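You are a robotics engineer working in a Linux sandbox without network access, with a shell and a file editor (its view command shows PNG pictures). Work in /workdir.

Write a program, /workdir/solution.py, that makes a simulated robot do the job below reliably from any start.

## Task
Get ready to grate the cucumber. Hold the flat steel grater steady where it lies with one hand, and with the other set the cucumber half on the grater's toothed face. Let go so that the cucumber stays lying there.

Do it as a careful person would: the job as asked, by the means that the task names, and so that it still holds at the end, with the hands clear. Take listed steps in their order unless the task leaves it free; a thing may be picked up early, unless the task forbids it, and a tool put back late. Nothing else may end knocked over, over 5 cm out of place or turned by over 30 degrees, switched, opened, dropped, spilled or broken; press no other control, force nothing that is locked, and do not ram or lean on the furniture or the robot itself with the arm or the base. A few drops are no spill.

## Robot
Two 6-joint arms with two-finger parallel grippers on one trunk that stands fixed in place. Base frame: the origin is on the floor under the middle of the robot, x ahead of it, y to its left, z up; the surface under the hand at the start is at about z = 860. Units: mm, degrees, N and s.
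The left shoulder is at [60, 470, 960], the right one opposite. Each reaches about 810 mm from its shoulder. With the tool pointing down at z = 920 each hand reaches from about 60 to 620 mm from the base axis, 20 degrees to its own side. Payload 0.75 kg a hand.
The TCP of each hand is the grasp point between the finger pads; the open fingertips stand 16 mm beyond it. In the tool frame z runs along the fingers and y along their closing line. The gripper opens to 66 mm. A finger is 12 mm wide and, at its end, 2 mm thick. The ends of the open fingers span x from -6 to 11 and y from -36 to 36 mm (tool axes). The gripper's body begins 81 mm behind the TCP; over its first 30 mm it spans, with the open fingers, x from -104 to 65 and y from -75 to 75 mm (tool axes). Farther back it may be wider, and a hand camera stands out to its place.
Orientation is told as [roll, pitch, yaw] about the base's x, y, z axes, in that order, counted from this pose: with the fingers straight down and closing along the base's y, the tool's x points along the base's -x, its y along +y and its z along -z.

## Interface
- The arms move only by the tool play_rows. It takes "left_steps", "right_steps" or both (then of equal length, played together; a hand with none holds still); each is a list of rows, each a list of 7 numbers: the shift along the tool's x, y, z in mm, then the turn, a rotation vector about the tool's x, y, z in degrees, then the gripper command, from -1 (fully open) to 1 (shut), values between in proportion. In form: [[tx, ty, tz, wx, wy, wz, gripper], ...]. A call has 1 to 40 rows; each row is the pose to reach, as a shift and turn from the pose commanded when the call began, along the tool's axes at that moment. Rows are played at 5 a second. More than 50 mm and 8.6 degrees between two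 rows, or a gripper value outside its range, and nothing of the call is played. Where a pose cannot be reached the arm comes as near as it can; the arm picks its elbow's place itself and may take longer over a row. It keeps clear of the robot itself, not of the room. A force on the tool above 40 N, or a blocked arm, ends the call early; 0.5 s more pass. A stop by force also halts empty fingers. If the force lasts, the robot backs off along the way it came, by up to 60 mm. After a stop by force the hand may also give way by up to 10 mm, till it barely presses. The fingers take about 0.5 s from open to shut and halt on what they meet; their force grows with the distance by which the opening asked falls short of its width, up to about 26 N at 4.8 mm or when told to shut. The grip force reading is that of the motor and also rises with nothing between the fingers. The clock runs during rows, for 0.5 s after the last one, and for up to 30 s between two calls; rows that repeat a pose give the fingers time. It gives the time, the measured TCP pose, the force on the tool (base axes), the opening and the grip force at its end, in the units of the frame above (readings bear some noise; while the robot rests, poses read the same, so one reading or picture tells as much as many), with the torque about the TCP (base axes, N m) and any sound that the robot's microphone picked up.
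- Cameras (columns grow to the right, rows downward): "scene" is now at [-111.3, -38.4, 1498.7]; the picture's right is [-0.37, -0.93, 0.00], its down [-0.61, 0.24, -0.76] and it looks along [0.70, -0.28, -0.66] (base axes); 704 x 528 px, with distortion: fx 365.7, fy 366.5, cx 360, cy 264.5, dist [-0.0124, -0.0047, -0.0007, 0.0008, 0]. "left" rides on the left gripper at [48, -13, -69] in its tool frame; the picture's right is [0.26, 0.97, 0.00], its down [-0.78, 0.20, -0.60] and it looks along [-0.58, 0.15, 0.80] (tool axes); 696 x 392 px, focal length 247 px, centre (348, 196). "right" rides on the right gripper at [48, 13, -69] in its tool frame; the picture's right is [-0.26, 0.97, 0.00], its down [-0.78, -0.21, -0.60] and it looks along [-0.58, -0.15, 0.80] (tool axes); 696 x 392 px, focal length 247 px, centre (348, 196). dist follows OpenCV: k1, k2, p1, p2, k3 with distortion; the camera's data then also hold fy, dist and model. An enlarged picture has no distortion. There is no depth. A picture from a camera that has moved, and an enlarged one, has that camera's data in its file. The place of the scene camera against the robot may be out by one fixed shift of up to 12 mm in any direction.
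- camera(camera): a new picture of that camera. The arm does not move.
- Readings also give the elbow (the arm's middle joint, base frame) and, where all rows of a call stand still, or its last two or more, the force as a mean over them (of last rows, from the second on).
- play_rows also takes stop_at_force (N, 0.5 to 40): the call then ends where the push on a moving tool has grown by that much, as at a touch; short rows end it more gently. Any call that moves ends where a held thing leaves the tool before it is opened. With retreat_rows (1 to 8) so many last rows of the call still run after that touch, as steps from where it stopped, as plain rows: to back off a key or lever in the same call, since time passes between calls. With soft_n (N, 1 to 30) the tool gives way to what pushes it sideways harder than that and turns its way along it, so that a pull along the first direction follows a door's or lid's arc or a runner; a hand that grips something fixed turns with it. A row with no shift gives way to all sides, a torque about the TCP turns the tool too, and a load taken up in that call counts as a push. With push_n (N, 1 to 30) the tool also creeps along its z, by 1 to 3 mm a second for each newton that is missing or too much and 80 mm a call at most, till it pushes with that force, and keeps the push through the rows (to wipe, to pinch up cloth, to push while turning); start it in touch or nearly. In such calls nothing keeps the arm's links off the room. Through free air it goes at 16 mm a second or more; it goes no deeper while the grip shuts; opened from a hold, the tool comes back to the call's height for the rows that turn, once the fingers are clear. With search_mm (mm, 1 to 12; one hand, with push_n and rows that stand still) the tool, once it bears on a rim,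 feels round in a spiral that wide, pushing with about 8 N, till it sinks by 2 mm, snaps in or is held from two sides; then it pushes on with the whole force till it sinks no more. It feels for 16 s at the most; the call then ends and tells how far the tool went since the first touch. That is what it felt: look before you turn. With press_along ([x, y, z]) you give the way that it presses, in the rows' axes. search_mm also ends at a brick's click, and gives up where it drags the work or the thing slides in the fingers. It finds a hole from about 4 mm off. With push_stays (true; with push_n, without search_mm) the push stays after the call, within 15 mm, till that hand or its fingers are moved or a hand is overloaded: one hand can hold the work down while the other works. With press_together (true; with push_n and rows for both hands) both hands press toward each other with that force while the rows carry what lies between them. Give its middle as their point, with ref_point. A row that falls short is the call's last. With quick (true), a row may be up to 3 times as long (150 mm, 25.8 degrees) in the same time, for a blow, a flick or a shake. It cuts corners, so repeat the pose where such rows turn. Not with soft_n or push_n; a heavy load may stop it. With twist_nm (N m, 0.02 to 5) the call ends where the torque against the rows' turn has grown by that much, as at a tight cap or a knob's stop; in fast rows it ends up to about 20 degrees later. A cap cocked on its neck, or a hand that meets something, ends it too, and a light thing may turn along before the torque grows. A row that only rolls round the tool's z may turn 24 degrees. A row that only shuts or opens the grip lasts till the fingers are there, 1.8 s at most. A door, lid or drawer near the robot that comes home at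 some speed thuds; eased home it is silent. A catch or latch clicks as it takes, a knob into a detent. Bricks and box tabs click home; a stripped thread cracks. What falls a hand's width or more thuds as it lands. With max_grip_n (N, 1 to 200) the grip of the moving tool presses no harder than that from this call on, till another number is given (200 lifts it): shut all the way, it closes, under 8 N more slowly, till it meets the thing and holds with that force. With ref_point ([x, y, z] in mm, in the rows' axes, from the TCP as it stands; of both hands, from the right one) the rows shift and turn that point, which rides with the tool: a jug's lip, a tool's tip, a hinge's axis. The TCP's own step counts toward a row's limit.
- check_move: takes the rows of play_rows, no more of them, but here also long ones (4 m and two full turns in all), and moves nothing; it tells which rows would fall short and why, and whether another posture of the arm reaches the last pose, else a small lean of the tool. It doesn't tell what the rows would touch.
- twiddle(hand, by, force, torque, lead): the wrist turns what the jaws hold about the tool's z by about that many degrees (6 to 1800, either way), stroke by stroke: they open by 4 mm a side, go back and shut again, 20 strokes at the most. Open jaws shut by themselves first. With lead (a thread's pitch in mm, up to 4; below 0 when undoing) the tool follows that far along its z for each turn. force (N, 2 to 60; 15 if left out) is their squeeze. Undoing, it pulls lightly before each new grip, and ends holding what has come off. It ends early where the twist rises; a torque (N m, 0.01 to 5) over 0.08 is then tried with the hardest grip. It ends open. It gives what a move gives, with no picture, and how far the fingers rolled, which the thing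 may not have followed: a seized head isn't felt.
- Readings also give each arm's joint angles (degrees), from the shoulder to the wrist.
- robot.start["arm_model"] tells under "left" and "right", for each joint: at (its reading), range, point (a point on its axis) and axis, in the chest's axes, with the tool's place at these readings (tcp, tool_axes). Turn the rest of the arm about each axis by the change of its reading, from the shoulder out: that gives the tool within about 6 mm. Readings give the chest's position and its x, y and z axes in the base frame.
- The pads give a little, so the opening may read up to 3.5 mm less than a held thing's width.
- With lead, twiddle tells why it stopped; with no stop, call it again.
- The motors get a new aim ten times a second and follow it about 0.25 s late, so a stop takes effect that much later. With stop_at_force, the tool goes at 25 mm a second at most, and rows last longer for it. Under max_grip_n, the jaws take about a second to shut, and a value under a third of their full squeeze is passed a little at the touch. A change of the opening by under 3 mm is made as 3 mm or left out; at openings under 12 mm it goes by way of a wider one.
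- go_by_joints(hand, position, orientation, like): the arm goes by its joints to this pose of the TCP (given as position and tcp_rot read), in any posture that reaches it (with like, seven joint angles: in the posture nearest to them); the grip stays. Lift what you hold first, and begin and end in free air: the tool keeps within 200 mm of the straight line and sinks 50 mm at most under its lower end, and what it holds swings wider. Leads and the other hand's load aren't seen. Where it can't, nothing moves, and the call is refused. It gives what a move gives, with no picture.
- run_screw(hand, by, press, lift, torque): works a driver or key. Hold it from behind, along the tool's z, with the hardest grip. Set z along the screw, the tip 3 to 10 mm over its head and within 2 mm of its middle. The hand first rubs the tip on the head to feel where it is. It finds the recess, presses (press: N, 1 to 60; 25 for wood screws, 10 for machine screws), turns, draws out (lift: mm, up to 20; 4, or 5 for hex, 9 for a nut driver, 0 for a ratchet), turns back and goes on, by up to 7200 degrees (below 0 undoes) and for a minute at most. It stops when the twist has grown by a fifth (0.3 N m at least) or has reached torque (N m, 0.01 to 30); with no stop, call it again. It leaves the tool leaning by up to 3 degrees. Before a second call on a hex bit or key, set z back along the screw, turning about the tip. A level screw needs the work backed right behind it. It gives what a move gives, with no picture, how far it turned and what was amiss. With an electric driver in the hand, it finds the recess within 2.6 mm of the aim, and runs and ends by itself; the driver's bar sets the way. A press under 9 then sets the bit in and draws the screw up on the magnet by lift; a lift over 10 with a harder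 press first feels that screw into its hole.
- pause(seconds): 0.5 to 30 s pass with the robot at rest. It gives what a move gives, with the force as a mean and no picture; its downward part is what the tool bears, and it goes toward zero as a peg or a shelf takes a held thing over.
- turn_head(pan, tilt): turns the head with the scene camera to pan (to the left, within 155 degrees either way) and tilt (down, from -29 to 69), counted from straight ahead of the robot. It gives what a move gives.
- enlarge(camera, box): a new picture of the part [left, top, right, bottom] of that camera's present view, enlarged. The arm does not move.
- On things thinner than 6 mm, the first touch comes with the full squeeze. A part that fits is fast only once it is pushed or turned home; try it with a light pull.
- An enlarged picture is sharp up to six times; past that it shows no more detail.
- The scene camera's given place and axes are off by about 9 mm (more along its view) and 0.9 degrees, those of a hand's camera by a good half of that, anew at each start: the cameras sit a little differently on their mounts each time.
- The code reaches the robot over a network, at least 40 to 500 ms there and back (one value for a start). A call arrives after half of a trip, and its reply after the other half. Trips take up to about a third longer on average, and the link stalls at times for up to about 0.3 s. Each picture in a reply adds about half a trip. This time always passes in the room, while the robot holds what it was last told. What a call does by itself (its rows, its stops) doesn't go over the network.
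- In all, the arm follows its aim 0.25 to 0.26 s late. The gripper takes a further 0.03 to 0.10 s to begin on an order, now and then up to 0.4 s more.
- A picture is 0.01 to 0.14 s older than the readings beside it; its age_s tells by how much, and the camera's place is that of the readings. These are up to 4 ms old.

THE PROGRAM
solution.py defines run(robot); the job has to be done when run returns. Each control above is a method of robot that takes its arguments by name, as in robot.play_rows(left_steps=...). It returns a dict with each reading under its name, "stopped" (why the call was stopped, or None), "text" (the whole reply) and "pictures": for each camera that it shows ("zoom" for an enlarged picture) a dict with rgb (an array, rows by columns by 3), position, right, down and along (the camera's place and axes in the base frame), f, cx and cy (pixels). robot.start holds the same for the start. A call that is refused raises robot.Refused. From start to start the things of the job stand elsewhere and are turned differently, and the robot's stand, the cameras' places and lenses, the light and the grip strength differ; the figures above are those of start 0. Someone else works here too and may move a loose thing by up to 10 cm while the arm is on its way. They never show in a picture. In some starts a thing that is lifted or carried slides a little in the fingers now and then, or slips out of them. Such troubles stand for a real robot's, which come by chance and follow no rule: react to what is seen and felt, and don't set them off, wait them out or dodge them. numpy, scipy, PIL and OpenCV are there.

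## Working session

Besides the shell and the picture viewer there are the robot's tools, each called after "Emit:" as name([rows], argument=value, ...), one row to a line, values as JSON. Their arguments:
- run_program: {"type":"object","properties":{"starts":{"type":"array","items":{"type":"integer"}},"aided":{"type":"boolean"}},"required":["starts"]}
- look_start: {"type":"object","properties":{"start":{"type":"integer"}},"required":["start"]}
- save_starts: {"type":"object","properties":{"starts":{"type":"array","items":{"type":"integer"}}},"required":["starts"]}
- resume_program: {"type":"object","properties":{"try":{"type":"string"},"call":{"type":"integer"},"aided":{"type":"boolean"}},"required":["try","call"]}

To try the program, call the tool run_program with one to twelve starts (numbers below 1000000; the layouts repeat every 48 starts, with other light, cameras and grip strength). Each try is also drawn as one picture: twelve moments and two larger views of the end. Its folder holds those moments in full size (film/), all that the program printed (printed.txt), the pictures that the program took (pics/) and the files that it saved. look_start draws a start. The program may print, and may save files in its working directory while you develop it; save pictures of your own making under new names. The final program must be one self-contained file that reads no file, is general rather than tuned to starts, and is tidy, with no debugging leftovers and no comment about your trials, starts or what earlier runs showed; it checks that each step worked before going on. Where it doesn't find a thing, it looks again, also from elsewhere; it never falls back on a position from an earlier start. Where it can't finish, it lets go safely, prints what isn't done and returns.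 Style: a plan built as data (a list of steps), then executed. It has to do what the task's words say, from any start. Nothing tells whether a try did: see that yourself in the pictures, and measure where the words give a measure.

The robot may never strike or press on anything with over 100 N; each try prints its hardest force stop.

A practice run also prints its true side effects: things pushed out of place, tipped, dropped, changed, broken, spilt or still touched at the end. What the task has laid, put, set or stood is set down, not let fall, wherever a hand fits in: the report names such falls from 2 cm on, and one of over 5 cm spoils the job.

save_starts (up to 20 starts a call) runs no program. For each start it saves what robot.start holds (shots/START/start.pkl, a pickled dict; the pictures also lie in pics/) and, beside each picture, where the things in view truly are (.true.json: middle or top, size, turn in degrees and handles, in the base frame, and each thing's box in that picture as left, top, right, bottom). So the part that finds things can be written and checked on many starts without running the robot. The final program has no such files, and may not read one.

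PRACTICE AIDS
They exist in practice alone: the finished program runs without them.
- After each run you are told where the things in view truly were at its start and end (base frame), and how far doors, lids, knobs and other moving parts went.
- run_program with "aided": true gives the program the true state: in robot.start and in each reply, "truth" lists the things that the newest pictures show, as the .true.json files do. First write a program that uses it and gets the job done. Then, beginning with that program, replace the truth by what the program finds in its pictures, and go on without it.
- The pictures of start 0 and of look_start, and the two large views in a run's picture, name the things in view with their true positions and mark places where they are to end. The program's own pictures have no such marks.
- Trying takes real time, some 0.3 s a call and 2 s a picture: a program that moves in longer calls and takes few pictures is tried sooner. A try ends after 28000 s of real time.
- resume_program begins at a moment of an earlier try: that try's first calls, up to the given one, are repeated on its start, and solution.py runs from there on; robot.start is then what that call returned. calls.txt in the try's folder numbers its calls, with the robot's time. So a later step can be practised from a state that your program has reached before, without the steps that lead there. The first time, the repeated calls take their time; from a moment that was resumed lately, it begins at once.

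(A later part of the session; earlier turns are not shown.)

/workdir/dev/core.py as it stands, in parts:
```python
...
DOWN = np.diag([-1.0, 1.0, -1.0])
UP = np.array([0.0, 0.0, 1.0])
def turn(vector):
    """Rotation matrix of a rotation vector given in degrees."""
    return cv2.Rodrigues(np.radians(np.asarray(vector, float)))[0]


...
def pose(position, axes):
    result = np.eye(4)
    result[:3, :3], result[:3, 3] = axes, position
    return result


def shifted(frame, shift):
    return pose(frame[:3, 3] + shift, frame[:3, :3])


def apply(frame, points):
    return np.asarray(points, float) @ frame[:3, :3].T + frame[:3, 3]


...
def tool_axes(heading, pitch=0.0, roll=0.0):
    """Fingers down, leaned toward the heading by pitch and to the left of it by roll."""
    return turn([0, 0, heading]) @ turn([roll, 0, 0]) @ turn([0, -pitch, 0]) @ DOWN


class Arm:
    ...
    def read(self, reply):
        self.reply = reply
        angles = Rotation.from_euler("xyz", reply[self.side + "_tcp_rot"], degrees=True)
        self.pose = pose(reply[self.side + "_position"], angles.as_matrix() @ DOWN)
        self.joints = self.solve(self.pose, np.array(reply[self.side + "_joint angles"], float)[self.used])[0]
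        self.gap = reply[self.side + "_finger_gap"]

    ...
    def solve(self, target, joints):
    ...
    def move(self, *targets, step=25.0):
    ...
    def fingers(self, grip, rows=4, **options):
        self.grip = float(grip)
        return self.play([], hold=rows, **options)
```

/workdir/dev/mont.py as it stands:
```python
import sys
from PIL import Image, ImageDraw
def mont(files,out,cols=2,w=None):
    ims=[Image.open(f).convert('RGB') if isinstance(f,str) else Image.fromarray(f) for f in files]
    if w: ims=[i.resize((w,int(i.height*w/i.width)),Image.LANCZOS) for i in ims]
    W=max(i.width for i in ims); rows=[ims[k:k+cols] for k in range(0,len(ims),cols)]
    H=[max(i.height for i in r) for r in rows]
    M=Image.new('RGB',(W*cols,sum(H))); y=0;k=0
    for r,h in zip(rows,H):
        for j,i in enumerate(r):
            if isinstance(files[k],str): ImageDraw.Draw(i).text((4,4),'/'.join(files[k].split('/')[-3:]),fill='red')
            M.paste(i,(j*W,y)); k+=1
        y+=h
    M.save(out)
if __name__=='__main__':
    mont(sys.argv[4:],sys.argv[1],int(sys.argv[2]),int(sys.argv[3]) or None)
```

View /workdir/dev/v.png

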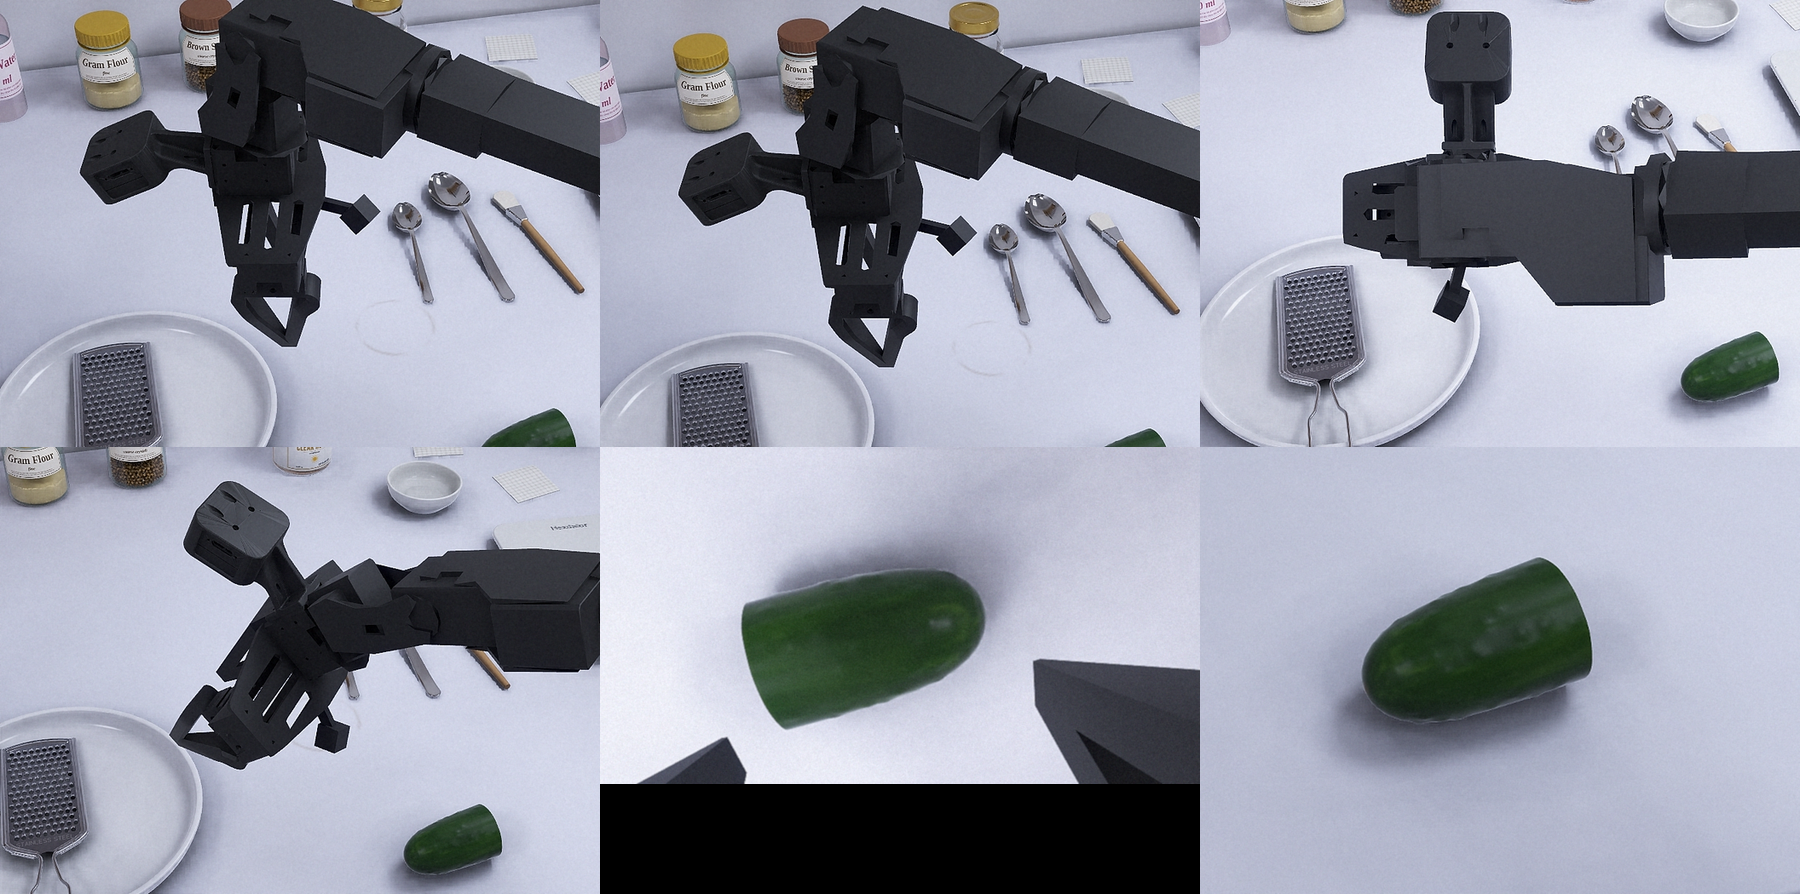

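```bash
cd /workdir/dev; cat > vis0.py <<'E'
from core import *
from scipy.optimize import least_squares


class View:
    """A picture without distortion, and the place of its camera."""

    def __init__(self, picture):
        self.rgb = np.ascontiguousarray(picture["rgb"])
        self.focal = np.array([picture["f"], picture.get("fy", picture["f"])], float)
        self.centre = np.array([picture["cx"], picture["cy"]], float) - 0.5
        if picture.get("dist") is not None:
            lens = np.eye(3)
            lens[[0, 1], [0, 1]], lens[:2, 2] = self.focal, self.centre
            self.rgb = cv2.undistort(self.rgb, lens, np.array(picture["dist"], float))
        axes = np.array([picture["right"], picture["down"], picture["along"]], float).T
        self.frame = pose(picture["position"], Rotation.from_matrix(axes).as_matrix())
        self.size = np.array(self.rgb.shape[1::-1])

    def project(self, points):
        local = (np.asarray(points, float) - self.frame[:3, 3]) @ self.frame[:3, :3]
        return self.centre + self.focal * local[..., :2] / np.maximum(local[..., 2:], 5.0)

    def onto(self, pixels, height):
        """The points at this height that the pixels look at."""
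        flat = (np.asarray(pixels, float) - self.centre) / self.focal
        rays = np.concatenate([flat, np.ones_like(flat[..., :1])], -1) @ self.frame[:3, :3].T
        return self.frame[:3, 3] + rays * (height - self.frame[2, 3]) / np.minimum(rays[..., 2:], -1e-3)

    def balanced(self):
        """The picture, lightly smoothed, with the colour cast of its white areas taken out."""
        image = cv2.GaussianBlur(self.rgb.astype(np.float32), (0, 0), 0.8)
        grey = image.mean(2)
        usable = (image.max(2) < 250) & (grey > 0.45 * np.percentile(grey, 90))
        white = np.median(image[usable] / grey[usable, None], 0) if usable.sum() > 500 else np.ones(3)
        return image / white.astype(np.float32)


def directions(degrees):
    return np.stack([np.cos(np.radians(degrees)), np.sin(np.radians(degrees))], -1)


def green_mask(view):
    red, green, blue = np.moveaxis(view.balanced(), 2, 0)
    mask = ((green - blue) / (green + 20) > 0.13) & (green > red + 1)
    return mask.astype(np.uint8)
E
cat > tipcal.py <<'E'
from vis0 import *
import pickle
np.set_printoptions(precision=2,suppress=True,linewidth=200)
data=[]
for i in range(36):
    s=pickle.load(open(f'../shots/{i}/start.pkl','rb'))
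    for h in ('left','right'):
        v=View(s['pictures'][h]); T=pose(s[h+'_position'],Rotation.from_euler('xyz',s[h+'_tcp_rot'],degrees=True).as_matrix()@DOWN)
        v.frame=np.linalg.inv(T)@v.frame
        data.append((i,h,v))
tiles=[]
for i,h,v in data[:8]+data[18:22]:
    for sg in (-1,1):
        c=v.project([0,34*sg,16]).astype(int); P=v.project([[6,33*sg,16],[-6,33*sg,16],[6,35*sg,16],[-6,35*sg,16]])
        t=cv2.resize(v.rgb[c[1]-40:c[1]+40,c[0]-40:c[0]+40],None,fx=2.5,fy=2.5,interpolation=cv2.INTER_CUBIC)
        for p in P: cv2.circle(t,tuple(((p-c+40.5)*2.5).astype(int)),2,(255,0,0),-1)
        tiles.append(t)
from mont import mont
mont(tiles,'v.png',8)
E
python3 tipcal.py
cat > prof.py <<'E'
from vis0 import *
import pickle,glob
np.set_printoptions(precision=1,suppress=True,linewidth=200)
L={t:r for t,r,_ in pickle.load(open('../runs/007_start4/log.pkl','rb'))}
L0=dict(pickle.load(open('../runs/003_start0/log.pkl','rb')))
obs=[(View(L['cuc']['pictures']['zoom']),[339,-281,879],-82),(View(L0['zoomc']['pictures']['zoom']),[497,-167,879],-75)]
D=directions(np.arange(0,360,4)); S=np.array([35.5,20,5,-8,-16,-23,-28,-32,-34.5]); ring=directions(np.arange(0,360,10))
H=[]
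for v,c,y in obs:
    m=green_mask(v); n,lab,st,_=cv2.connectedComponentsWithStats(m); k=1+np.argmax(st[1:,4]); P=np.argwhere(lab==k)[:,::-1]; H.append((P@D.T).max(0)+.5)
def model(r,tip,end): 
    s=S.copy(); s[0]=end
    return np.vstack([np.c_[np.full(36,a),b*ring] for a,b in zip(s,r)]+[[[tip,0,0]]])
def res(p):
    M=model(p[:9],p[9],p[10]); out=[[(p[9]+p[10])*10]]
    for j,(v,c,y) in enumerate(obs):
        q=p[11+3*j:14+3*j]; T=pose(np.array(c)+[q[0],q[1],0],turn([0,0,y+q[2]])@turn([0,-3,0]))
        out.append((v.project(apply(T,M))@D.T).max(0)-H[j])
    return np.concatenate(out)
r=least_squares(res,np.r_[20.5,20,19,17.5,16,14,11,7,4,-35.5,35.5,np.zeros(6)],loss='soft_l1'); print(r.x,np.std(r.fun))
E
python3 prof.py
```

```text
[ 19.4  19.7  19.1  17.7  16.4  14.5  12.    8.4   4.1 -35.9  35.9  12.    8.2  -0.3  18.2  -4.8   0. ] 1.0368278429584912
```

View /workdir/dev/v.png

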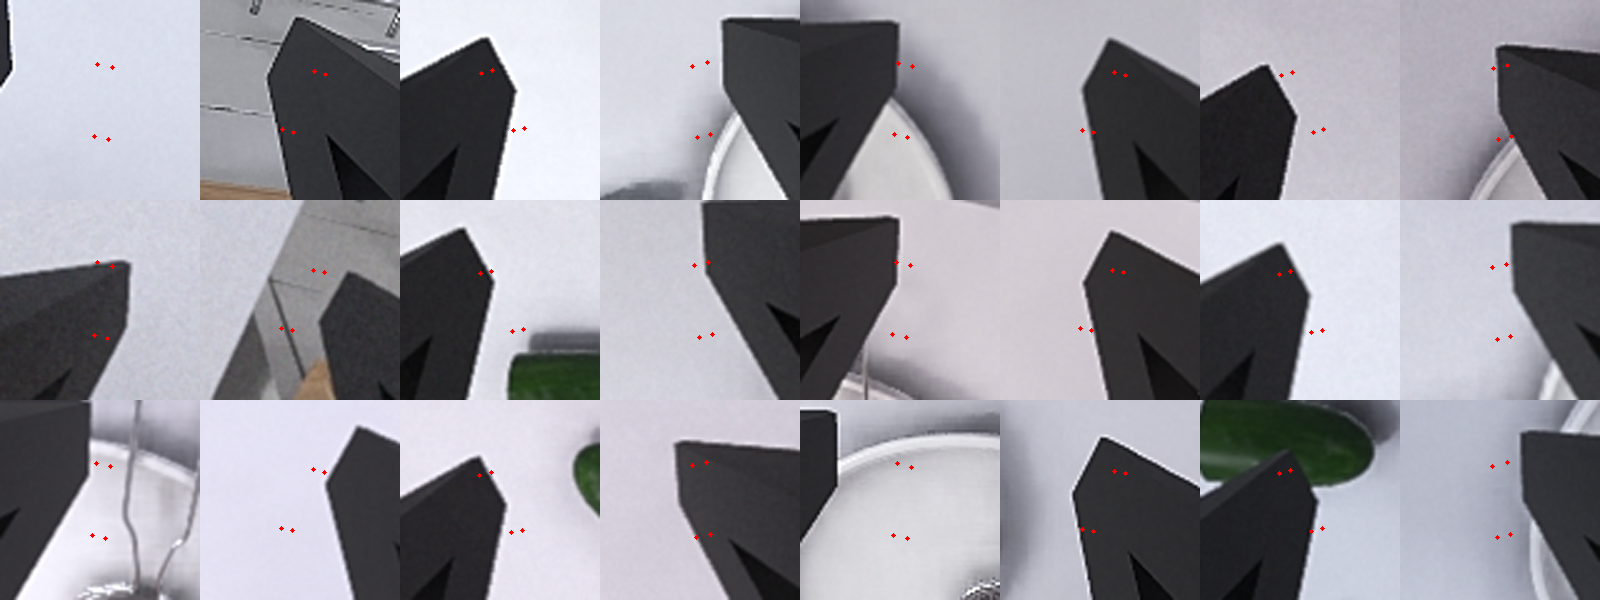

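```bash
cd /workdir/dev; cat > vis1.py <<'E'
from vis0 import *

FINGERTIP = np.array([[10.5, 0.0, 16.0], [-1.0, 0.0, 16.0]])


def mount_shift(view, gap):
    """How far a hand camera sits off its given place, from the open fingertips in its picture.

    The view's frame is in tool axes. None if the tips do not stand out clearly.
    """
    grey = cv2.GaussianBlur(view.rgb.max(2), (0, 0), 0.7)
    tips = []
    for sign in (-1, 1):
        corners = FINGERTIP + [0, sign * gap / 2, 0]
        u, v = view.project(corners).mean(0).astype(int)
        left, top = u - 75, max(v - 75, 0)
        patch = grey[top:v + 75, left:u + 75]
        dark, bright = np.percentile(patch, [4, 80])
        if bright - dark < 50:
            return None
        mask = cv2.morphologyEx((patch < dark + 0.5 * (bright - dark)).astype(np.uint8), cv2.MORPH_OPEN, np.ones((2, 2)))
        count, labels, stats, _ = cv2.connectedComponentsWithStats(mask)
        if count < 2:
            return None
        pixels = np.argwhere(labels == 1 + np.argmax(stats[1:, 4]))[:, ::-1] + [left, top]
        ways = directions(np.arange(-70, 6, 7.5)) * [-sign, 1]
        tips.append((corners, ways, (pixels @ ways.T).max(0)))

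    def misfit(shift):
        return np.concatenate([(view.project(corners - shift) @ ways.T).max(0) - reach for corners, ways, reach in tips])

    fit = least_squares(misfit, np.zeros(3))
    mount_shift.rms = np.sqrt(np.mean(fit.fun ** 2))
    return fit.x if np.abs(fit.fun).max() < 2.5 and np.linalg.norm(fit.x) < 30 else None
E
cat > t1.py <<'E'
from vis1 import *
import vis1,pickle
np.set_printoptions(precision=1,suppress=True,linewidth=200)
data=[]
for i in range(36):
    s=pickle.load(open(f'../shots/{i}/start.pkl','rb'))
    for h in ('left','right'):
        v=View(s['pictures'][h]); T=pose(s[h+'_position'],Rotation.from_euler('xyz',s[h+'_tcp_rot'],degrees=True).as_matrix()@DOWN)
        v.frame=np.linalg.inv(T)@v.frame
        data.append((i,h,v))
for hi,lo in [(11,-1),(11,-2),(11,0),(11,1)]:
  vis1.FINGERTIP[:,0]=[hi,lo]
  for h in('left','right'):
    X=[];Rm=[]
    for i,hh,v in data:
        if hh!=h: continue
        x=mount_shift(v,66)
        if x is not None: X.append(x);Rm.append(mount_shift.rms)
    X=np.array(X); print(hi,lo,h,len(X),X.mean(0),X.std(0),np.abs(X).max(0),'rms',np.mean(Rm).round(2))
E
python3 t1.py
```

```text
11 -1 left 12 [0.3 0.4 3.4] [3.9 3.6 4.4] [ 9.3  7.4 10.1] rms 0.78
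11 -1 right 22 [0.9 0.4 1.9] [2.9 2.5 4.5] [7.7 5.8 8.8] rms 0.65
11 -2 left 5 [ 0.6 -2.3  0.7] [4.4 1.1 3.9] [9.1 3.5 6.3] rms 0.87
11 -2 right 13 [1.5 0.1 2.1] [3.1 1.8 4.3] [7.4 4.1 9. ] rms 0.78
11 0 left 13 [0.1 1.2 3.5] [4.1 4.3 4.5] [ 9.6 10.2  9.8] rms 0.59
11 0 right 23 [1.4 0.5 1.6] [3.1 2.5 4.4] [7.9 5.8 8.5] rms 0.48
11 1 left 13 [0.3 1.2 3.3] [4.1 4.3 4.6] [ 9.8 10.2  9.6] rms 0.42
11 1 right 23 [1.6 0.5 1.3] [3.1 2.5 4.4] [8.2 5.8 8.2] rms 0.37
```

```bash
cd /workdir/dev; sed -i 's/^FINGERTIP = .*/FINGERTIP = np.array([[10.2, 0.0, 14.5], [0.5, 0.0, 14.5]])/' vis1.py
cat > vis2.py <<'E'
from vis1 import *

TABLE = 860.0
SLOPE = 4.6
GRATER_HEIGHT = TABLE + 18
CUCUMBER_RADIUS = 19.0

PROFILE = [(35.6, 19.7), (20, 19.9), (5, 19.2), (-8, 17.8), (-16, 16.4), (-23, 14.5), (-28, 12), (-32, 8.4),
           (-34.5, 4.1), (-35.7, 0)]
CUCUMBER = np.array([(along, *(radius * way)) for along, radius in PROFILE for way in directions(np.arange(0, 360, 15))])
WAYS = directions(np.arange(0, 360, 7.5))

WIRE = np.array([(-109.5 - 13.6 * c, 13.6 * s) for c, s in directions(np.arange(0, 91, 15))]
                + [(-50, 13.6), (-40, 8.2), (-19, 4.2)])
RIM = np.array([(-12, 10), (-2, 25), (4, 29.5), (9, 30.3), (118, 30.3)])
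END = np.array([(119, 24), (121.3, 12), (122, 0)])


def samples(line, spacing):
    """Points and their directions along a line of the grater and along its mirror image."""
    points, ways = [], []
    for first, second in zip(line, line[1:]):
        length = np.linalg.norm(second - first)
        count = max(1, round(length / spacing))
        for k in range(count):
            for side in (1, -1):
                points.append(np.r_[(first + (k + 0.5) / count * (second - first)) * [1, side], 0])
                ways.append(np.r_[(second - first) / length * [side, 1], 0])
    return np.array(points), np.array(ways)


def grater_edges():
    """Middle lines, directions and signed half widths of the wire's two edges and the sheet's outer edge."""
    parts = [(WIRE, 1.4), (WIRE, -1.4), (RIM, 2.5), (END, 2.2)]
    made = [(*samples(line, 4.0), radius) for line, radius in parts]
    return (np.vstack([m[0] for m in made]), np.vstack([m[1] for m in made]),
            np.concatenate([np.full(len(m[0]), m[2]) for m in made]))


def grater_probes():
    """Points where the grater shows fine detail (weight above 0) and points just beside it (below 0)."""
    wire, along = samples(WIRE[:-2], 6.0)
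    rim, rim_along = samples(np.vstack([RIM, END]), 8.0)
    across, rim_across = np.cross(UP, along), np.cross(UP, rim_along)
    sheet = np.array([(x, y, 0) for x in np.arange(14, 115, 14) for y in np.arange(-20, 21, 10)])
    groups = [(wire, 1.0), (wire + 7 * across, -0.5), (wire - 7 * across, -0.5),
              (rim - rim_across, 1.0), (rim + 9 * rim_across, -1.3), (sheet, 0.6)]
    return np.vstack([g[0] for g in groups]), np.concatenate([np.full(len(g[0]), g[1]) for g in groups])


def lying(position, yaw, dip):
    return pose(position, turn([0, 0, yaw]) @ turn([0, dip, 0]))


def yaw_of(frame):
    return np.degrees(np.arctan2(frame[1, 0], frame[0, 0]))


def lookup(image, pixels):
    pixels = np.ascontiguousarray(pixels, np.float32)
    return cv2.remap(image, pixels, None, cv2.INTER_LINEAR)


class Detail:
    """Where a picture has sharp detail, and where the robot or another dark, smooth body covers the scene."""

    def __init__(self, view):
        grey = view.rgb.astype(np.float32).mean(2)
        white = np.percentile(grey, 85)
        smooth = cv2.GaussianBlur(grey / white, (0, 0), 0.8)
        self.slopes = [cv2.Sobel(smooth, cv2.CV_32F, *order, scale=0.125) for order in ((1, 0), (0, 1))]
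        sharp = np.hypot(*self.slopes)
        busy = np.clip((sharp - 0.012) / 0.03, 0, 1)
        plain = ((smooth < 0.36) & (cv2.blur(busy, (3, 3)) < 0.25)) | (green_mask(view) > 0)
        cover = cv2.morphologyEx(plain.astype(np.uint8), cv2.MORPH_OPEN, np.ones((7, 7)))
        self.open = 1 - cv2.dilate(cover, np.ones((13, 13))).astype(np.float32)
        self.busy = busy * self.open
        self.dark = np.clip((0.75 - smooth) / 0.2, 0, 1)


def search_grater(view, detail, centres, yaws, pivot, wobble):
    """The guess that covers the picture's detail best, improved by random steps that shrink."""
    probes, weights = grater_probes()
    random = np.random.default_rng(1)
    states = np.c_[centres, np.zeros((len(centres), 2)), yaws]
    pixel = np.linalg.norm(centres.mean(0) - view.frame[:3, 3]) / view.focal[0]
    tilt = turn([0, SLOPE, 0])
    sight = centres.mean(0) - view.frame[:3, 3]
    sight /= np.linalg.norm(sight)
    for size in (8, 6, 5, 4, 3, 2.5, 2, 1.5, 1.2, 1):
        blur = max(0.45 * size / pixel, 1)
        field = cv2.GaussianBlur(detail.busy - 0.15 * detail.open, (0, 0), blur)
        if len(states) < 200:
            steps = random.normal(size=(len(states), 30, 6)) * size * np.array([0.8, 0.8, 0.8 * wobble, 0.5 * wobble, 0.3 * wobble, 0.4])
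            steps[..., :3] += random.normal(size=(len(states), 30, 1)) * size * wobble * sight
            steps[:, 0] = 0
            states = (states[:, None] + steps).reshape(-1, 6)
        lean = Rotation.from_rotvec(np.c_[states[:, 3:5], np.zeros(len(states))], degrees=True)
        axes = (lean * Rotation.from_euler("z", states[:, 5:], degrees=True)).as_matrix() @ tilt
        pixels = view.project(probes @ axes.transpose(0, 2, 1) + states[:, None, :3])
        height = lean.inv().apply(states[:, :3] - pivot)[:, 2] + pivot[2] - GRATER_HEIGHT
        scores = lookup(field, pixels) @ weights - 0.3 * ((height / 7) ** 2 + ((states[:, 3:5] / 4) ** 2).sum(1))
        states = states[np.argsort(-scores)[:50]]
    return states[0], scores.max()


def seen_as(state, dip):
    """The frame of a lying thing as a slightly tilted camera sees it."""
    return pose(state[:3], turn([*state[3:5], 0]) @ turn([0, 0, state[5]]) @ turn([0, dip, 0]))


def levelled(state, pivot):
    return pivot + (state[:3] - pivot) @ turn([*state[3:5], 0])


def fit_grater(view, detail, state, pivot, wobble):
    """Draw the grater's outline onto the picture's edges. Gives the state and the edge points that match."""
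    points, ways, radii = grater_edges()
    for span in (5.0, 3.0, 2.0, 1.5):
        frame = seen_as(state, SLOPE)
        middle = view.project(apply(frame, points))
        along = view.project(apply(frame, points + ways)) - middle
        normal = np.c_[along[:, 1], -along[:, 0]] / np.maximum(np.linalg.norm(along, axis=1, keepdims=True), 1e-6)
        normal *= np.sign(radii)[:, None]
        pixel = np.linalg.norm(apply(frame, points) - view.frame[:3, 3], axis=1) / view.focal[0]
        width = np.abs(radii) / pixel
        reach = np.maximum(span / pixel, 2.0)
        offsets = np.linspace(-1, 1, 21) * reach[:, None]

        def strength(extra):
            spots = middle[:, None] + (width[:, None] + offsets + extra)[..., None] * normal[:, None]
            return np.abs(sum(lookup(slope, spots) * normal[:, k:k + 1] for k, slope in enumerate(detail.slopes)))

        edge = np.minimum(strength(0), 0.08) + 0.2 * strength(0) - np.minimum(np.maximum(strength(3), strength(5)), 0.08)
        edge *= 1 - 0.3 * np.linspace(-1, 1, 21) ** 2
        best = np.argmax(edge, 1)
        rows = np.arange(len(points))
        found = middle + (width + offsets[rows, best])[:, None] * normal
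        visible = lookup(detail.open, found[None])[0] > 0.99
        good = visible & (edge[rows, best] > 0.018)

        def misfit(trial):
            world = apply(seen_as(trial, SLOPE), points[good])
            half = np.abs(radii[good]) * view.focal[0] / np.linalg.norm(world - view.frame[:3, 3], axis=1)
            off = ((view.project(world) - found[good]) * normal[good]).sum(1) + half
            height = levelled(trial, pivot)[2] - GRATER_HEIGHT
            return np.r_[off / np.maximum(1.0, 0.6 / pixel[good]), np.tile(np.r_[height / 7, trial[3:5] / 4] / wobble, 8)]

        if good.sum() < 12:
            return state, 0, 0.0
        fit = least_squares(misfit, state, loss="soft_l1", max_nfev=15)
        state = fit.x
    matched = int((np.abs(fit.fun[:good.sum()]) < 1.3).sum())
    fit_grater.dbg = (found, good, visible, np.abs(fit.fun[:good.sum()]) < 1.3, fit.fun[:good.sum()], pixel)
    return state, matched, matched / max(visible.sum(), 1)


def fit_cucumber(view, outline, guess, pivot, wobble, sag=7.0):
    """Fit the cucumber's outline to that of a green patch. Gives the state and the misfit in mm."""
    extent = outline @ WAYS.T
    ends = outline[np.argmax(extent, 0)]
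    inside = np.all((ends > 1) & (ends < view.size - 2), 1)
    reach = extent.max(0) + 0.3
    pixel = np.linalg.norm(guess[:3] - view.frame[:3, 3]) / view.focal[0]
    unit = max(1.0, 0.6 / pixel)

    def misfit(state):
        off = (view.project(apply(seen_as(state, -3), CUCUMBER)) @ WAYS.T).max(0) - reach
        off = np.where(inside, off, np.minimum(off, 0)) / unit
        height = levelled(state, pivot)[2] - guess[2]
        return np.r_[off, np.tile(np.r_[height / sag, state[3:5] / 4] / wobble, 4)]

    fit = least_squares(misfit, guess, loss="soft_l1", max_nfev=25)
    return fit.x, np.sqrt(2 * fit.cost / max(inside.sum(), 1)) * unit * pixel, inside.mean()
E
cat > gather.py <<'E'
import pickle
np.set_printoptions(precision=1,suppress=True,linewidth=200)
def thing(rep,n):
    return [x for x in rep['truth'] if x['name']==n][0]
LOG=[]
def snap(robot,arm,tag,cam=None):
    r=robot.camera(camera=cam or arm.side); LOG.append((tag,r,arm.pose.copy(),arm.joints.copy(),arm.gap)); return r
def run(robot):
  try: go(robot)
  finally: pickle.dump(LOG,open('log.pkl','wb'))
def go(robot):
    L,R=Arm(robot,'left'),Arm(robot,'right')
    L.move(pose([300,380,1080],tool_axes(0))); R.move(pose([290,-480,1080],tool_axes(0)))
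    snap(robot,L,'calib'); snap(robot,R,'calib')
    robot.turn_head(pan=-5,tilt=47)
    rep=snap(robot,R,'scene','scene'); p=rep['pictures']['scene']
    g=np.array(thing(rep,'grater')['centre']); face=g+[52,0,-4]
    c=thing(rep,'cucumber half'); y=c['yaw']; c=np.array(c['centre'])
    def zoom(X,half,tag):
        d=np.array(X)-p['position']
        u=np.array([p['cx']+p['f']*d@p['right']/(d@p['along']),p['cy']+p['f']*d@p['down']/(d@p['along'])])
        LOG.append((tag,robot.enlarge(camera='scene',box=[int(u[0]-half),int(u[1]-half*.75),int(u[0]+half),int(u[1]+half*.75)]),R.pose.copy(),R.joints,R.gap))
    zoom(g,85,'zg'); zoom(c,60,'zc')
    H=pose(g+[-101,0,14],tool_axes(0,35))
    L.move(shifted(H,[-10,0,100])); snap(robot,L,'g100')
    L.move(shifted(H,[-10,0,65]),step=10); snap(robot,L,'g65')
    L.move(shifted(H,[-5,0,35]),step=10); snap(robot,L,'g35')
    L.move(shifted(H,[-5,0,5]),step=6); snap(robot,L,'g5')
    L.move(shifted(H,[-30,0,80]),step=10)
    L.move(pose([300,380,1080],tool_axes(0)))
    sh=np.array([60,-470]); d=np.linalg.norm(face[:2]-sh); hd=np.degrees(np.arctan2(*(face[:2]-sh)[::-1]))-8
    pitch=max(25,np.degrees(np.arcsin(np.clip((d-580)/200,0,.8))))
    P=pose(face+[0,0,26],tool_axes(hd,pitch)); back=np.r_[directions(hd),0]
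    print('face',d,hd,pitch)
    R.move(pose([380,-250,1030],tool_axes(hd,25)),shifted(P,[0,0,85]-50*back)); snap(robot,R,'s85'); print(R.joints,R.reply['right_force'])
    R.move(shifted(P,[0,0,55]-35*back),step=10); snap(robot,R,'s55'); print(R.joints,R.reply['right_force'])
    R.move(shifted(P,[0,0,25]-8*back),step=10); snap(robot,R,'s25'); print(R.joints,R.reply['right_force'])
    R.move(shifted(P,[0,0,85]-50*back),step=10)
    az=np.degrees(np.arctan2(*(c[:2]-sh)[::-1])); h=(y-az+90)%180-90+az
    G=pose(c+[0,0,7],tool_axes(h,25,0))
    for roll in (0,10,20):
        G=pose(c+[0,0,7+roll*.3],tool_axes(h,25,roll*np.sign(az-h)))
        if R.solve(shifted(G,[0,0,70]-20*G[:3,2]),R.joints)[0][2]>33: break
    R.move(shifted(G,[0,0,70]-30*G[:3,2])); snap(robot,R,'c70')
    R.move(shifted(G,[0,0,35]-10*G[:3,2]),step=10); snap(robot,R,'c35')
    R.move(shifted(G,[0,0,3]),step=8); snap(robot,R,'c0')
    R.fingers(1); R.move(shifted(G,[0,0,40]),step=10); snap(robot,R,'held')
    R.move(shifted(G,[0,0,3]),step=8); R.fingers(-1); R.move(shifted(G,[0,0,70]-30*G[:3,2]))
E
cat core.py gather.py > ../solution.py; python3 - <<'E'
s=open('/workdir/solution.py').read()
s=s.replace("import pickle\n","import pickle\ndef directions(d): return np.array([np.cos(np.radians(d)),np.sin(np.radians(d))])\n",1)
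open('/workdir/solution.py','w').write(s)
E
```

```text
(no output)
```

Emit:
run_program(starts=[0,3,6,9,13,14,23,28,29,31], aided=true)

```text
start 0: the program ran to its end; ended at 56 s after 37 calls; force stops 0; side effects: none; picture: runs/008_start0/film.png
truly, at the start (base frame, mm): grater middle [466.0, 13.0, 878.0], turned -90.0 degrees; cucumber half middle [497.0, -167.0, 879.0], turned -75.0 degrees; sponge middle [630.0, 670.0, 876.0]; plate middle [500.0, 0.0, 871.0], turned -90.0 degrees; dish brush middle [580.0, 980.0, 930.0], turned -82.0 degrees; tea strainer middle [630.0, 500.0, 884.0], turned 75.0 degrees
truly, at the end (base frame, mm): grater middle [466.0, 13.0, 878.0], turned -90.0 degrees; cucumber half middle [497.0, -167.0, 879.0], turned -75.0 degrees; plate middle [500.0, 0.0, 871.0], turned -90.0 degrees; teaspoon middle [650.0, -275.0, 867.0], turned -6.0 degrees; spoon middle [660.0, -335.0, 869.0], turned 3.0 degrees; mask brush middle [640.0, -396.0, 864.0], turned 8.0 degrees; small glass bowl middle [640.0, 300.0, 884.0], turned -90.0 degrees; tea strainer middle [630.0, 500.0, 884.0], turned 75.0 degrees; kitchen scale middle [680.0, -560.0, 869.0], turned -94.0 degrees
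truly, parts that move: kitchen scale tare button slides from 0 (shut) to 2 (open) mm: -0 at the start, -0 to -0 on the way, -0 at the end
face 665.622265252598 38.52184656850987 25.347759747777754
[48.5 38.1 50.9 -4.8 66.5 11.1] [-19.0, -22.7, -7.5]
[48.7 42.5 48.7 -4.2 64.1 10.9] [-15.7, -18.2, -2.3]
[48.4 52.6 35.2 -4.5 67.3 10.4] [-17.2, -17.6, -3.0]

start 3: the program ran to its end; ended at 58 s after 37 calls; force stops 0; side effects: none; picture: runs/008_start3/film.png
truly, at the start (base frame, mm): grater middle [516.0, -36.0, 878.0], turned -90.0 degrees; cucumber half middle [563.0, -227.0, 879.0], turned 90.0 degrees; plate middle [550.0, -50.0, 871.0], turned -90.0 degrees; teaspoon middle [700.0, -325.0, 867.0], turned -6.0 degrees
truly, at the end (base frame, mm): grater middle [516.0, -36.0, 878.0], turned -90.0 degrees; cucumber half middle [545.0, -229.0, 879.0], turned 94.0 degrees; plate middle [550.0, -50.0, 871.0], turned -90.0 degrees; teaspoon middle [700.0, -325.0, 867.0], turned -6.0 degrees; spoon middle [710.0, -385.0, 869.0], turned 3.0 degrees; mask brush middle [691.0, -446.0, 864.0], turned 8.0 degrees; kitchen scale middle [730.0, -610.0, 869.0], turned -94.0 degrees
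truly, parts that move: kitchen scale tare button slides from 0 (shut) to 2 (open) mm: -0 at the start, -0 to -0 on the way, -0 at the end
face 668.1466904804663 32.50828209763166 26.150687649931147
[42.6 38.7 49.7 -5.2 66.3 11.1] [-2.6, -3.9, 3.0]
[42.7 42.6 48.7 -5.  63.6 11.4] [-18.2, -17.2, -1.8]
[42.3 52.  36.9 -4.3 66.2 10.7] [-23.6, -20.2, -3.5]

start 6: the program ran to its end; ended at 61 s after 37 calls; force stops 0; side effects: none; picture: runs/008_start6/film.png
truly, at the start (base frame, mm): grater middle [516.0, 64.0, 878.0], turned -90.0 degrees; cucumber half middle [495.0, -247.0, 879.0], turned 135.0 degrees; plate middle [550.0, 50.0, 871.0], turned -90.0 degrees; sponge middle [680.0, 720.0, 876.0]; tea strainer middle [680.0, 550.0, 884.0], turned 75.0 degrees; dish brush middle [630.0, 1030.0, 930.0], turned -82.0 degrees; teaspoon middle [700.0, -225.0, 867.0], turned -6.0 degrees
truly, at the end (base frame, mm): grater middle [515.0, 65.0, 878.0], turned -91.0 degrees; cucumber half middle [494.0, -249.0, 879.0], turned 134.0 degrees; teaspoon middle [700.0, -225.0, 867.0], turned -6.0 degrees; mask brush middle [691.0, -346.0, 864.0], turned 8.0 degrees; spoon middle [710.0, -285.0, 869.0], turned 3.0 degrees; plate middle [550.0, 50.0, 871.0], turned -90.0 degrees; kitchen scale tare button middle [640.0, -559.0, 879.0], slid to -0.0 (shut 0.0, open 2.0); kitchen scale middle [730.0, -510.0, 869.0], turned -94.0 degrees; small glass bowl middle [690.0, 350.0, 884.0], turned -90.0 degrees
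truly, parts that move: kitchen scale tare button slides from 0 (shut) to 2 (open) mm: -0 at the start, -0 to -0 on the way, -0 at the end
face 737.034598916496 38.429348580488 51.73668097667098
[ 49.5  39.4  59.4 -17.   31.4  21.6] [-15.7, -21.6, -2.8]
[ 49.8  44.7  55.3 -16.9  29.9  21.5] [-14.9, -18.8, 0.6]
[ 49.5  53.9  43.9 -14.9  32.3  20.1] [-21.6, -26.6, -1.2]

start 9: the program ran to its end; ended at 60 s after 37 calls; force stops 0; side effects: none; picture: runs/008_start9/film.png
truly, at the start (base frame, mm): grater middle [466.0, 63.0, 878.0], turned -90.0 degrees; cucumber half middle [455.0, -284.0, 879.0], turned 28.0 degrees; plate middle [500.0, 50.0, 871.0], turned -90.0 degrees; teaspoon middle [650.0, -225.0, 867.0], turned -6.0 degrees; mask brush middle [640.0, -346.0, 864.0], turned 8.0 degrees; spoon middle [660.0, -285.0, 869.0], turned 3.0 degrees; small glass bowl middle [640.0, 350.0, 884.0], turned -90.0 degrees
truly, at the end (base frame, mm): grater middle [466.0, 63.0, 878.0], turned -90.0 degrees; cucumber half middle [456.0, -286.0, 879.0], turned 27.0 degrees; mask brush middle [640.0, -346.0, 864.0], turned 8.0 degrees; teaspoon middle [650.0, -225.0, 867.0], turned -6.0 degrees; spoon middle [660.0, -285.0, 869.0], turned 3.0 degrees; kitchen scale middle [680.0, -510.0, 869.0], turned -94.0 degrees; plate middle [500.0, 50.0, 871.0], turned -90.0 degrees; small glass bowl middle [640.0, 350.0, 884.0], turned -90.0 degrees; tea strainer middle [630.0, 550.0, 884.0], turned 75.0 degrees
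truly, parts that move: kitchen scale tare button slides from 0 (shut) to 2 (open) mm: -0 at the start, -0 to -0 on the way, -0 at the end
face 702.7467538167643 41.32795894302473 37.859971207575484
[52.  38.4 54.7 -9.2 50.3 14.3] [-17.8, -23.2, -6.8]
[52.1 43.2 52.  -8.7 47.7 14.5] [-16.9, -22.7, -1.9]
[51.9 52.8 39.  -7.6 51.3 13.5] [-18.3, -22.4, -2.6]

start 13: the program ran to its end; ended at 55 s after 37 calls; force stops 0; side effects: none; picture: runs/008_start13/film.png
truly, at the start (base frame, mm): grater middle [516.0, 63.0, 878.0], turned -90.0 degrees; cucumber half middle [617.0, -153.0, 879.0], turned -175.0 degrees; plate middle [550.0, 50.0, 871.0], turned -90.0 degrees
truly, at the end (base frame, mm): grater middle [516.0, 63.0, 878.0], turned -90.0 degrees; cucumber half middle [618.0, -158.0, 879.0], turned -177.0 degrees; teaspoon middle [700.0, -225.0, 867.0], turned -6.0 degrees; spoon middle [710.0, -285.0, 869.0], turned 3.0 degrees; plate middle [550.0, 50.0, 871.0], turned -90.0 degrees; mask brush middle [690.0, -346.0, 864.0], turned 8.0 degrees; kitchen scale middle [730.0, -510.0, 869.0], turned -94.0 degrees; dip dish middle [930.0, -390.0, 875.0], turned -90.0 degrees; small glass bowl middle [690.0, 350.0, 884.0], turned -90.0 degrees
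truly, parts that move: kitchen scale tare button slides from 0 (shut) to 2 (open) mm: -0 at the start, -0 to -0 on the way, -0 at the end
face 736.3103965040831 38.37571490007031 51.40289391247912
[ 49.4  39.6  58.7 -16.5  32.4  21. ] [-16.5, -21.5, -1.9]
[ 49.8  44.2  55.9 -17.4  30.4  22. ] [-15.5, -20.0, -0.2]
[ 49.5  54.   43.4 -14.7  33.2  19.6] [-23.2, -26.3, -1.4]

start 14: the program ran to its end; ended at 63 s after 37 calls; force stops 0; side effects: none; picture: runs/008_start14/film.png
truly, at the start (base frame, mm): grater middle [416.0, 63.0, 878.0], turned -90.0 degrees; cucumber half middle [535.0, -130.0, 879.0], turned -107.0 degrees; plate middle [450.0, 50.0, 871.0], turned -90.0 degrees; teaspoon middle [600.0, -225.0, 867.0], turned -6.0 degrees; small glass bowl middle [590.0, 350.0, 884.0], turned -90.0 degrees; spoon middle [610.0, -285.0, 869.0], turned 3.0 degrees; mask brush middle [590.0, -346.0, 864.0], turned 8.0 degrees
truly, at the end (base frame, mm): grater middle [416.0, 63.0, 878.0], turned -90.0 degrees; cucumber half middle [528.0, -131.0, 879.0], turned -101.0 degrees; teaspoon middle [600.0, -225.0, 867.0], turned -6.0 degrees; spoon middle [610.0, -285.0, 869.0], turned 3.0 degrees; plate middle [450.0, 50.0, 871.0], turned -90.0 degrees; mask brush middle [590.0, -346.0, 864.0], turned 8.0 degrees; small glass bowl middle [590.0, 350.0, 884.0], turned -90.0 degrees; kitchen scale middle [630.0, -510.0, 869.0], turned -94.0 degrees; dip dish middle [830.0, -390.0, 875.0], turned -90.0 degrees; tea strainer middle [580.0, 550.0, 884.0], turned 75.0 degrees; lid middle [965.0, -85.0, 946.0], turned -96.0 degrees; lid middle [950.0, -280.0, 952.0], turned -80.0 degrees; brown sugar jar middle [965.0, -85.0, 905.0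], turned -96.0 degrees
truly, parts that move: kitchen scale tare button slides from 0 (shut) to 2 (open) mm: -0 at the start, -0 to -0 on the way, -0 at the end
face 671.2324485601094 44.56672339470729 27.139739940108647
[54.8 38.6 50.4 -5.6 64.7 11.4] [-16.1, -22.6, -7.1]
[55.3 42.4 49.1 -5.1 62.  11.8] [-15.6, -21.7, -3.4]
[54.8 52.2 36.6 -4.4 64.8 10.9] [-20.0, -27.8, -5.4]

start 23: the program ran to its end; ended at 56 s after 37 calls; force stops 0; side effects: none; picture: runs/008_start23/film.png
truly, at the start (base frame, mm): grater middle [516.0, 13.0, 878.0], turned -90.0 degrees; cucumber half middle [468.0, -256.0, 879.0], turned -41.0 degrees; plate middle [550.0, 0.0, 871.0], turned -90.0 degrees
truly, at the end (base frame, mm): grater middle [516.0, 13.0, 878.0], turned -90.0 degrees; cucumber half middle [463.0, -259.0, 879.0], turned -43.0 degrees; plate middle [550.0, 0.0, 871.0], turned -90.0 degrees; teaspoon middle [700.0, -275.0, 867.0], turned -6.0 degrees; mask brush middle [690.0, -396.0, 864.0], turned 8.0 degrees; spoon middle [710.0, -335.0, 869.0], turned 3.0 degrees; kitchen scale tare button middle [640.0, -609.0, 879.0], slid to -0.0 (shut 0.0, open 2.0); kitchen scale middle [730.0, -560.0, 869.0], turned -94.0 degrees
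truly, parts that move: kitchen scale tare button slides from 0 (shut) to 2 (open) mm: -0 at the start, -0 to -0 on the way, -0 at the end
face 700.9657623593323 35.55490338707528 37.21652430805945
[46.1 38.6 53.9 -8.1 51.8 13.8] [-20.5, -21.6, -7.3]
[46.2 42.9 52.  -8.6 48.9 13.9] [-15.8, -17.7, -2.2]
[46.  53.  38.8 -7.8 52.3 13. ] [-24.8, -25.5, -5.1]

start 28: the program ran to its end; ended at 58 s after 37 calls; force stops 1, the hardest at 40 N; side effects: none; picture: runs/008_start28/film.png
truly, at the start (base frame, mm): grater middle [416.0, 164.0, 878.0], turned -90.0 degrees; cucumber half middle [401.0, -182.0, 879.0], turned 127.0 degrees; plate middle [450.0, 150.0, 871.0], turned -90.0 degrees; teaspoon middle [600.0, -125.0, 867.0], turned -6.0 degrees; mask brush middle [591.0, -246.0, 864.0], turned 8.0 degrees; spoon middle [610.0, -185.0, 869.0], turned 3.0 degrees; small glass bowl middle [590.0, 450.0, 884.0], turned -90.0 degrees
truly, at the end (base frame, mm): grater middle [416.0, 164.0, 878.0], turned -90.0 degrees; cucumber half middle [401.0, -181.0, 879.0], turned 123.0 degrees; mask brush middle [591.0, -246.0, 864.0], turned 8.0 degrees; teaspoon middle [600.0, -125.0, 867.0], turned -6.0 degrees; spoon middle [610.0, -185.0, 869.0], turned 3.0 degrees; kitchen scale middle [630.0, -410.0, 869.0], turned -94.0 degrees; plate middle [450.0, 150.0, 871.0], turned -90.0 degrees; small glass bowl middle [590.0, 450.0, 884.0], turned -90.0 degrees; dip dish middle [830.0, -290.0, 875.0], turned -90.0 degrees
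truly, parts that move: kitchen scale tare button slides from 0 (shut) to 2 (open) mm: -0 at the start, -0 to -0 on the way, -0 at the end
face 753.9363368348816 49.237376959413105 53.13010235415599
[ 60.5  43.   53.2 -17.1  32.9  21.1] [-12.4, -21.8, -0.7]
[ 60.6  48.9  48.5 -16.5  31.   21. ] [-9.5, -16.1, 1.1]
[ 60.1  59.4  33.7 -14.2  35.5  18. ] [-18.1, -30.4, -0.6]
!! right stopped in row 3 (right hand): the force on the tool passed its limit at 40 N (the readings are from after the stop); the commanded pose is now the measured one []

start 29: the program ran to its end; ended at 61 s after 37 calls; force stops 0; side effects: none; picture: runs/008_start29/film.png
truly, at the start (base frame, mm): grater middle [466.0, -37.0, 878.0], turned -90.0 degrees; cucumber half middle [521.0, -307.0, 879.0], turned 152.0 degrees; plate middle [500.0, -50.0, 871.0], turned -90.0 degrees
truly, at the end (base frame, mm): grater middle [466.0, -37.0, 878.0], turned -90.0 degrees; cucumber half middle [520.0, -310.0, 879.0], turned 151.0 degrees; teaspoon middle [650.0, -325.0, 867.0], turned -6.0 degrees; spoon middle [660.0, -385.0, 869.0], turned 3.0 degrees; mask brush middle [640.0, -446.0, 864.0], turned 8.0 degrees; plate middle [500.0, -50.0, 871.0], turned -90.0 degrees; kitchen scale middle [680.0, -610.0, 869.0], turned -94.0 degrees; kitchen scale tare button middle [590.0, -659.0, 879.0], slid to -0.0 (shut 0.0, open 2.0); tea strainer middle [630.0, 450.0, 884.0], turned 75.0 degrees; small glass bowl middle [640.0, 250.0, 884.0], turned -90.0 degrees; dip dish middle [880.0, -490.0, 875.0], turned -90.0 degrees
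truly, parts that move: kitchen scale tare button slides from 0 (shut) to 2 (open) mm: -0 at the start, -0 to -0 on the way, -0 at the end
face 630.2800964650557 35.392795992407585 25
[45.5 29.5 65.9 -5.  60.5 11.6] [-16.1, -17.5, -6.4]
[45.8 33.8 63.8 -4.5 58.2 11.7] [-15.3, -17.3, -3.1]
[45.5 41.4 56.5 -4.7 57.7 11.6] [-17.8, -18.1, -1.7]

start 31: the program ran to its end; ended at 57 s after 37 calls; force stops 0; side effects: none; picture: runs/008_start31/film.png
truly, at the start (base frame, mm): grater middle [416.0, 163.0, 878.0], turned -90.0 degrees; cucumber half middle [436.0, -50.0, 879.0], turned -137.0 degrees; plate middle [450.0, 150.0, 871.0], turned -90.0 degrees; small glass bowl middle [590.0, 450.0, 884.0], turned -90.0 degrees; teaspoon middle [600.0, -125.0, 867.0], turned -6.0 degrees; large glass bowl middle [750.0, 485.0, 895.0], turned -90.0 degrees; mask brush middle [590.0, -246.0, 864.0], turned 8.0 degrees; spoon middle [610.0, -185.0, 869.0], turned 3.0 degrees; tea strainer middle [580.0, 650.0, 884.0], turned 75.0 degrees
truly, at the end (base frame, mm): grater middle [416.0, 163.0, 878.0], turned -90.0 degrees; cucumber half middle [437.0, -51.0, 879.0], turned -137.0 degrees; teaspoon middle [600.0, -125.0, 867.0], turned -6.0 degrees; plate middle [450.0, 150.0, 871.0], turned -90.0 degrees; spoon middle [610.0, -185.0, 869.0], turned 3.0 degrees; mask brush middle [590.0, -246.0, 864.0], turned 8.0 degrees; small glass bowl middle [590.0, 450.0, 884.0], turned -90.0 degrees; kitchen scale middle [630.0, -410.0, 869.0], turned -94.0 degrees
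truly, parts that move: kitchen scale tare button slides from 0 (shut) to 2 (open) mm: -0 at the start, -0 to -0 on the way, -0 at the end
face 753.0956114597933 49.19620533133887 53.13010235415599
[ 60.3  42.8  53.8 -17.2  32.5  21.5] [-8.9, -18.9, -1.1]
[ 61.   48.   49.9 -16.7  30.7  22. ] [-12.5, -25.5, -0.6]
[ 60.6  58.5  35.7 -14.8  34.1  19.9] [-17.2, -32.6, -1.4]
```

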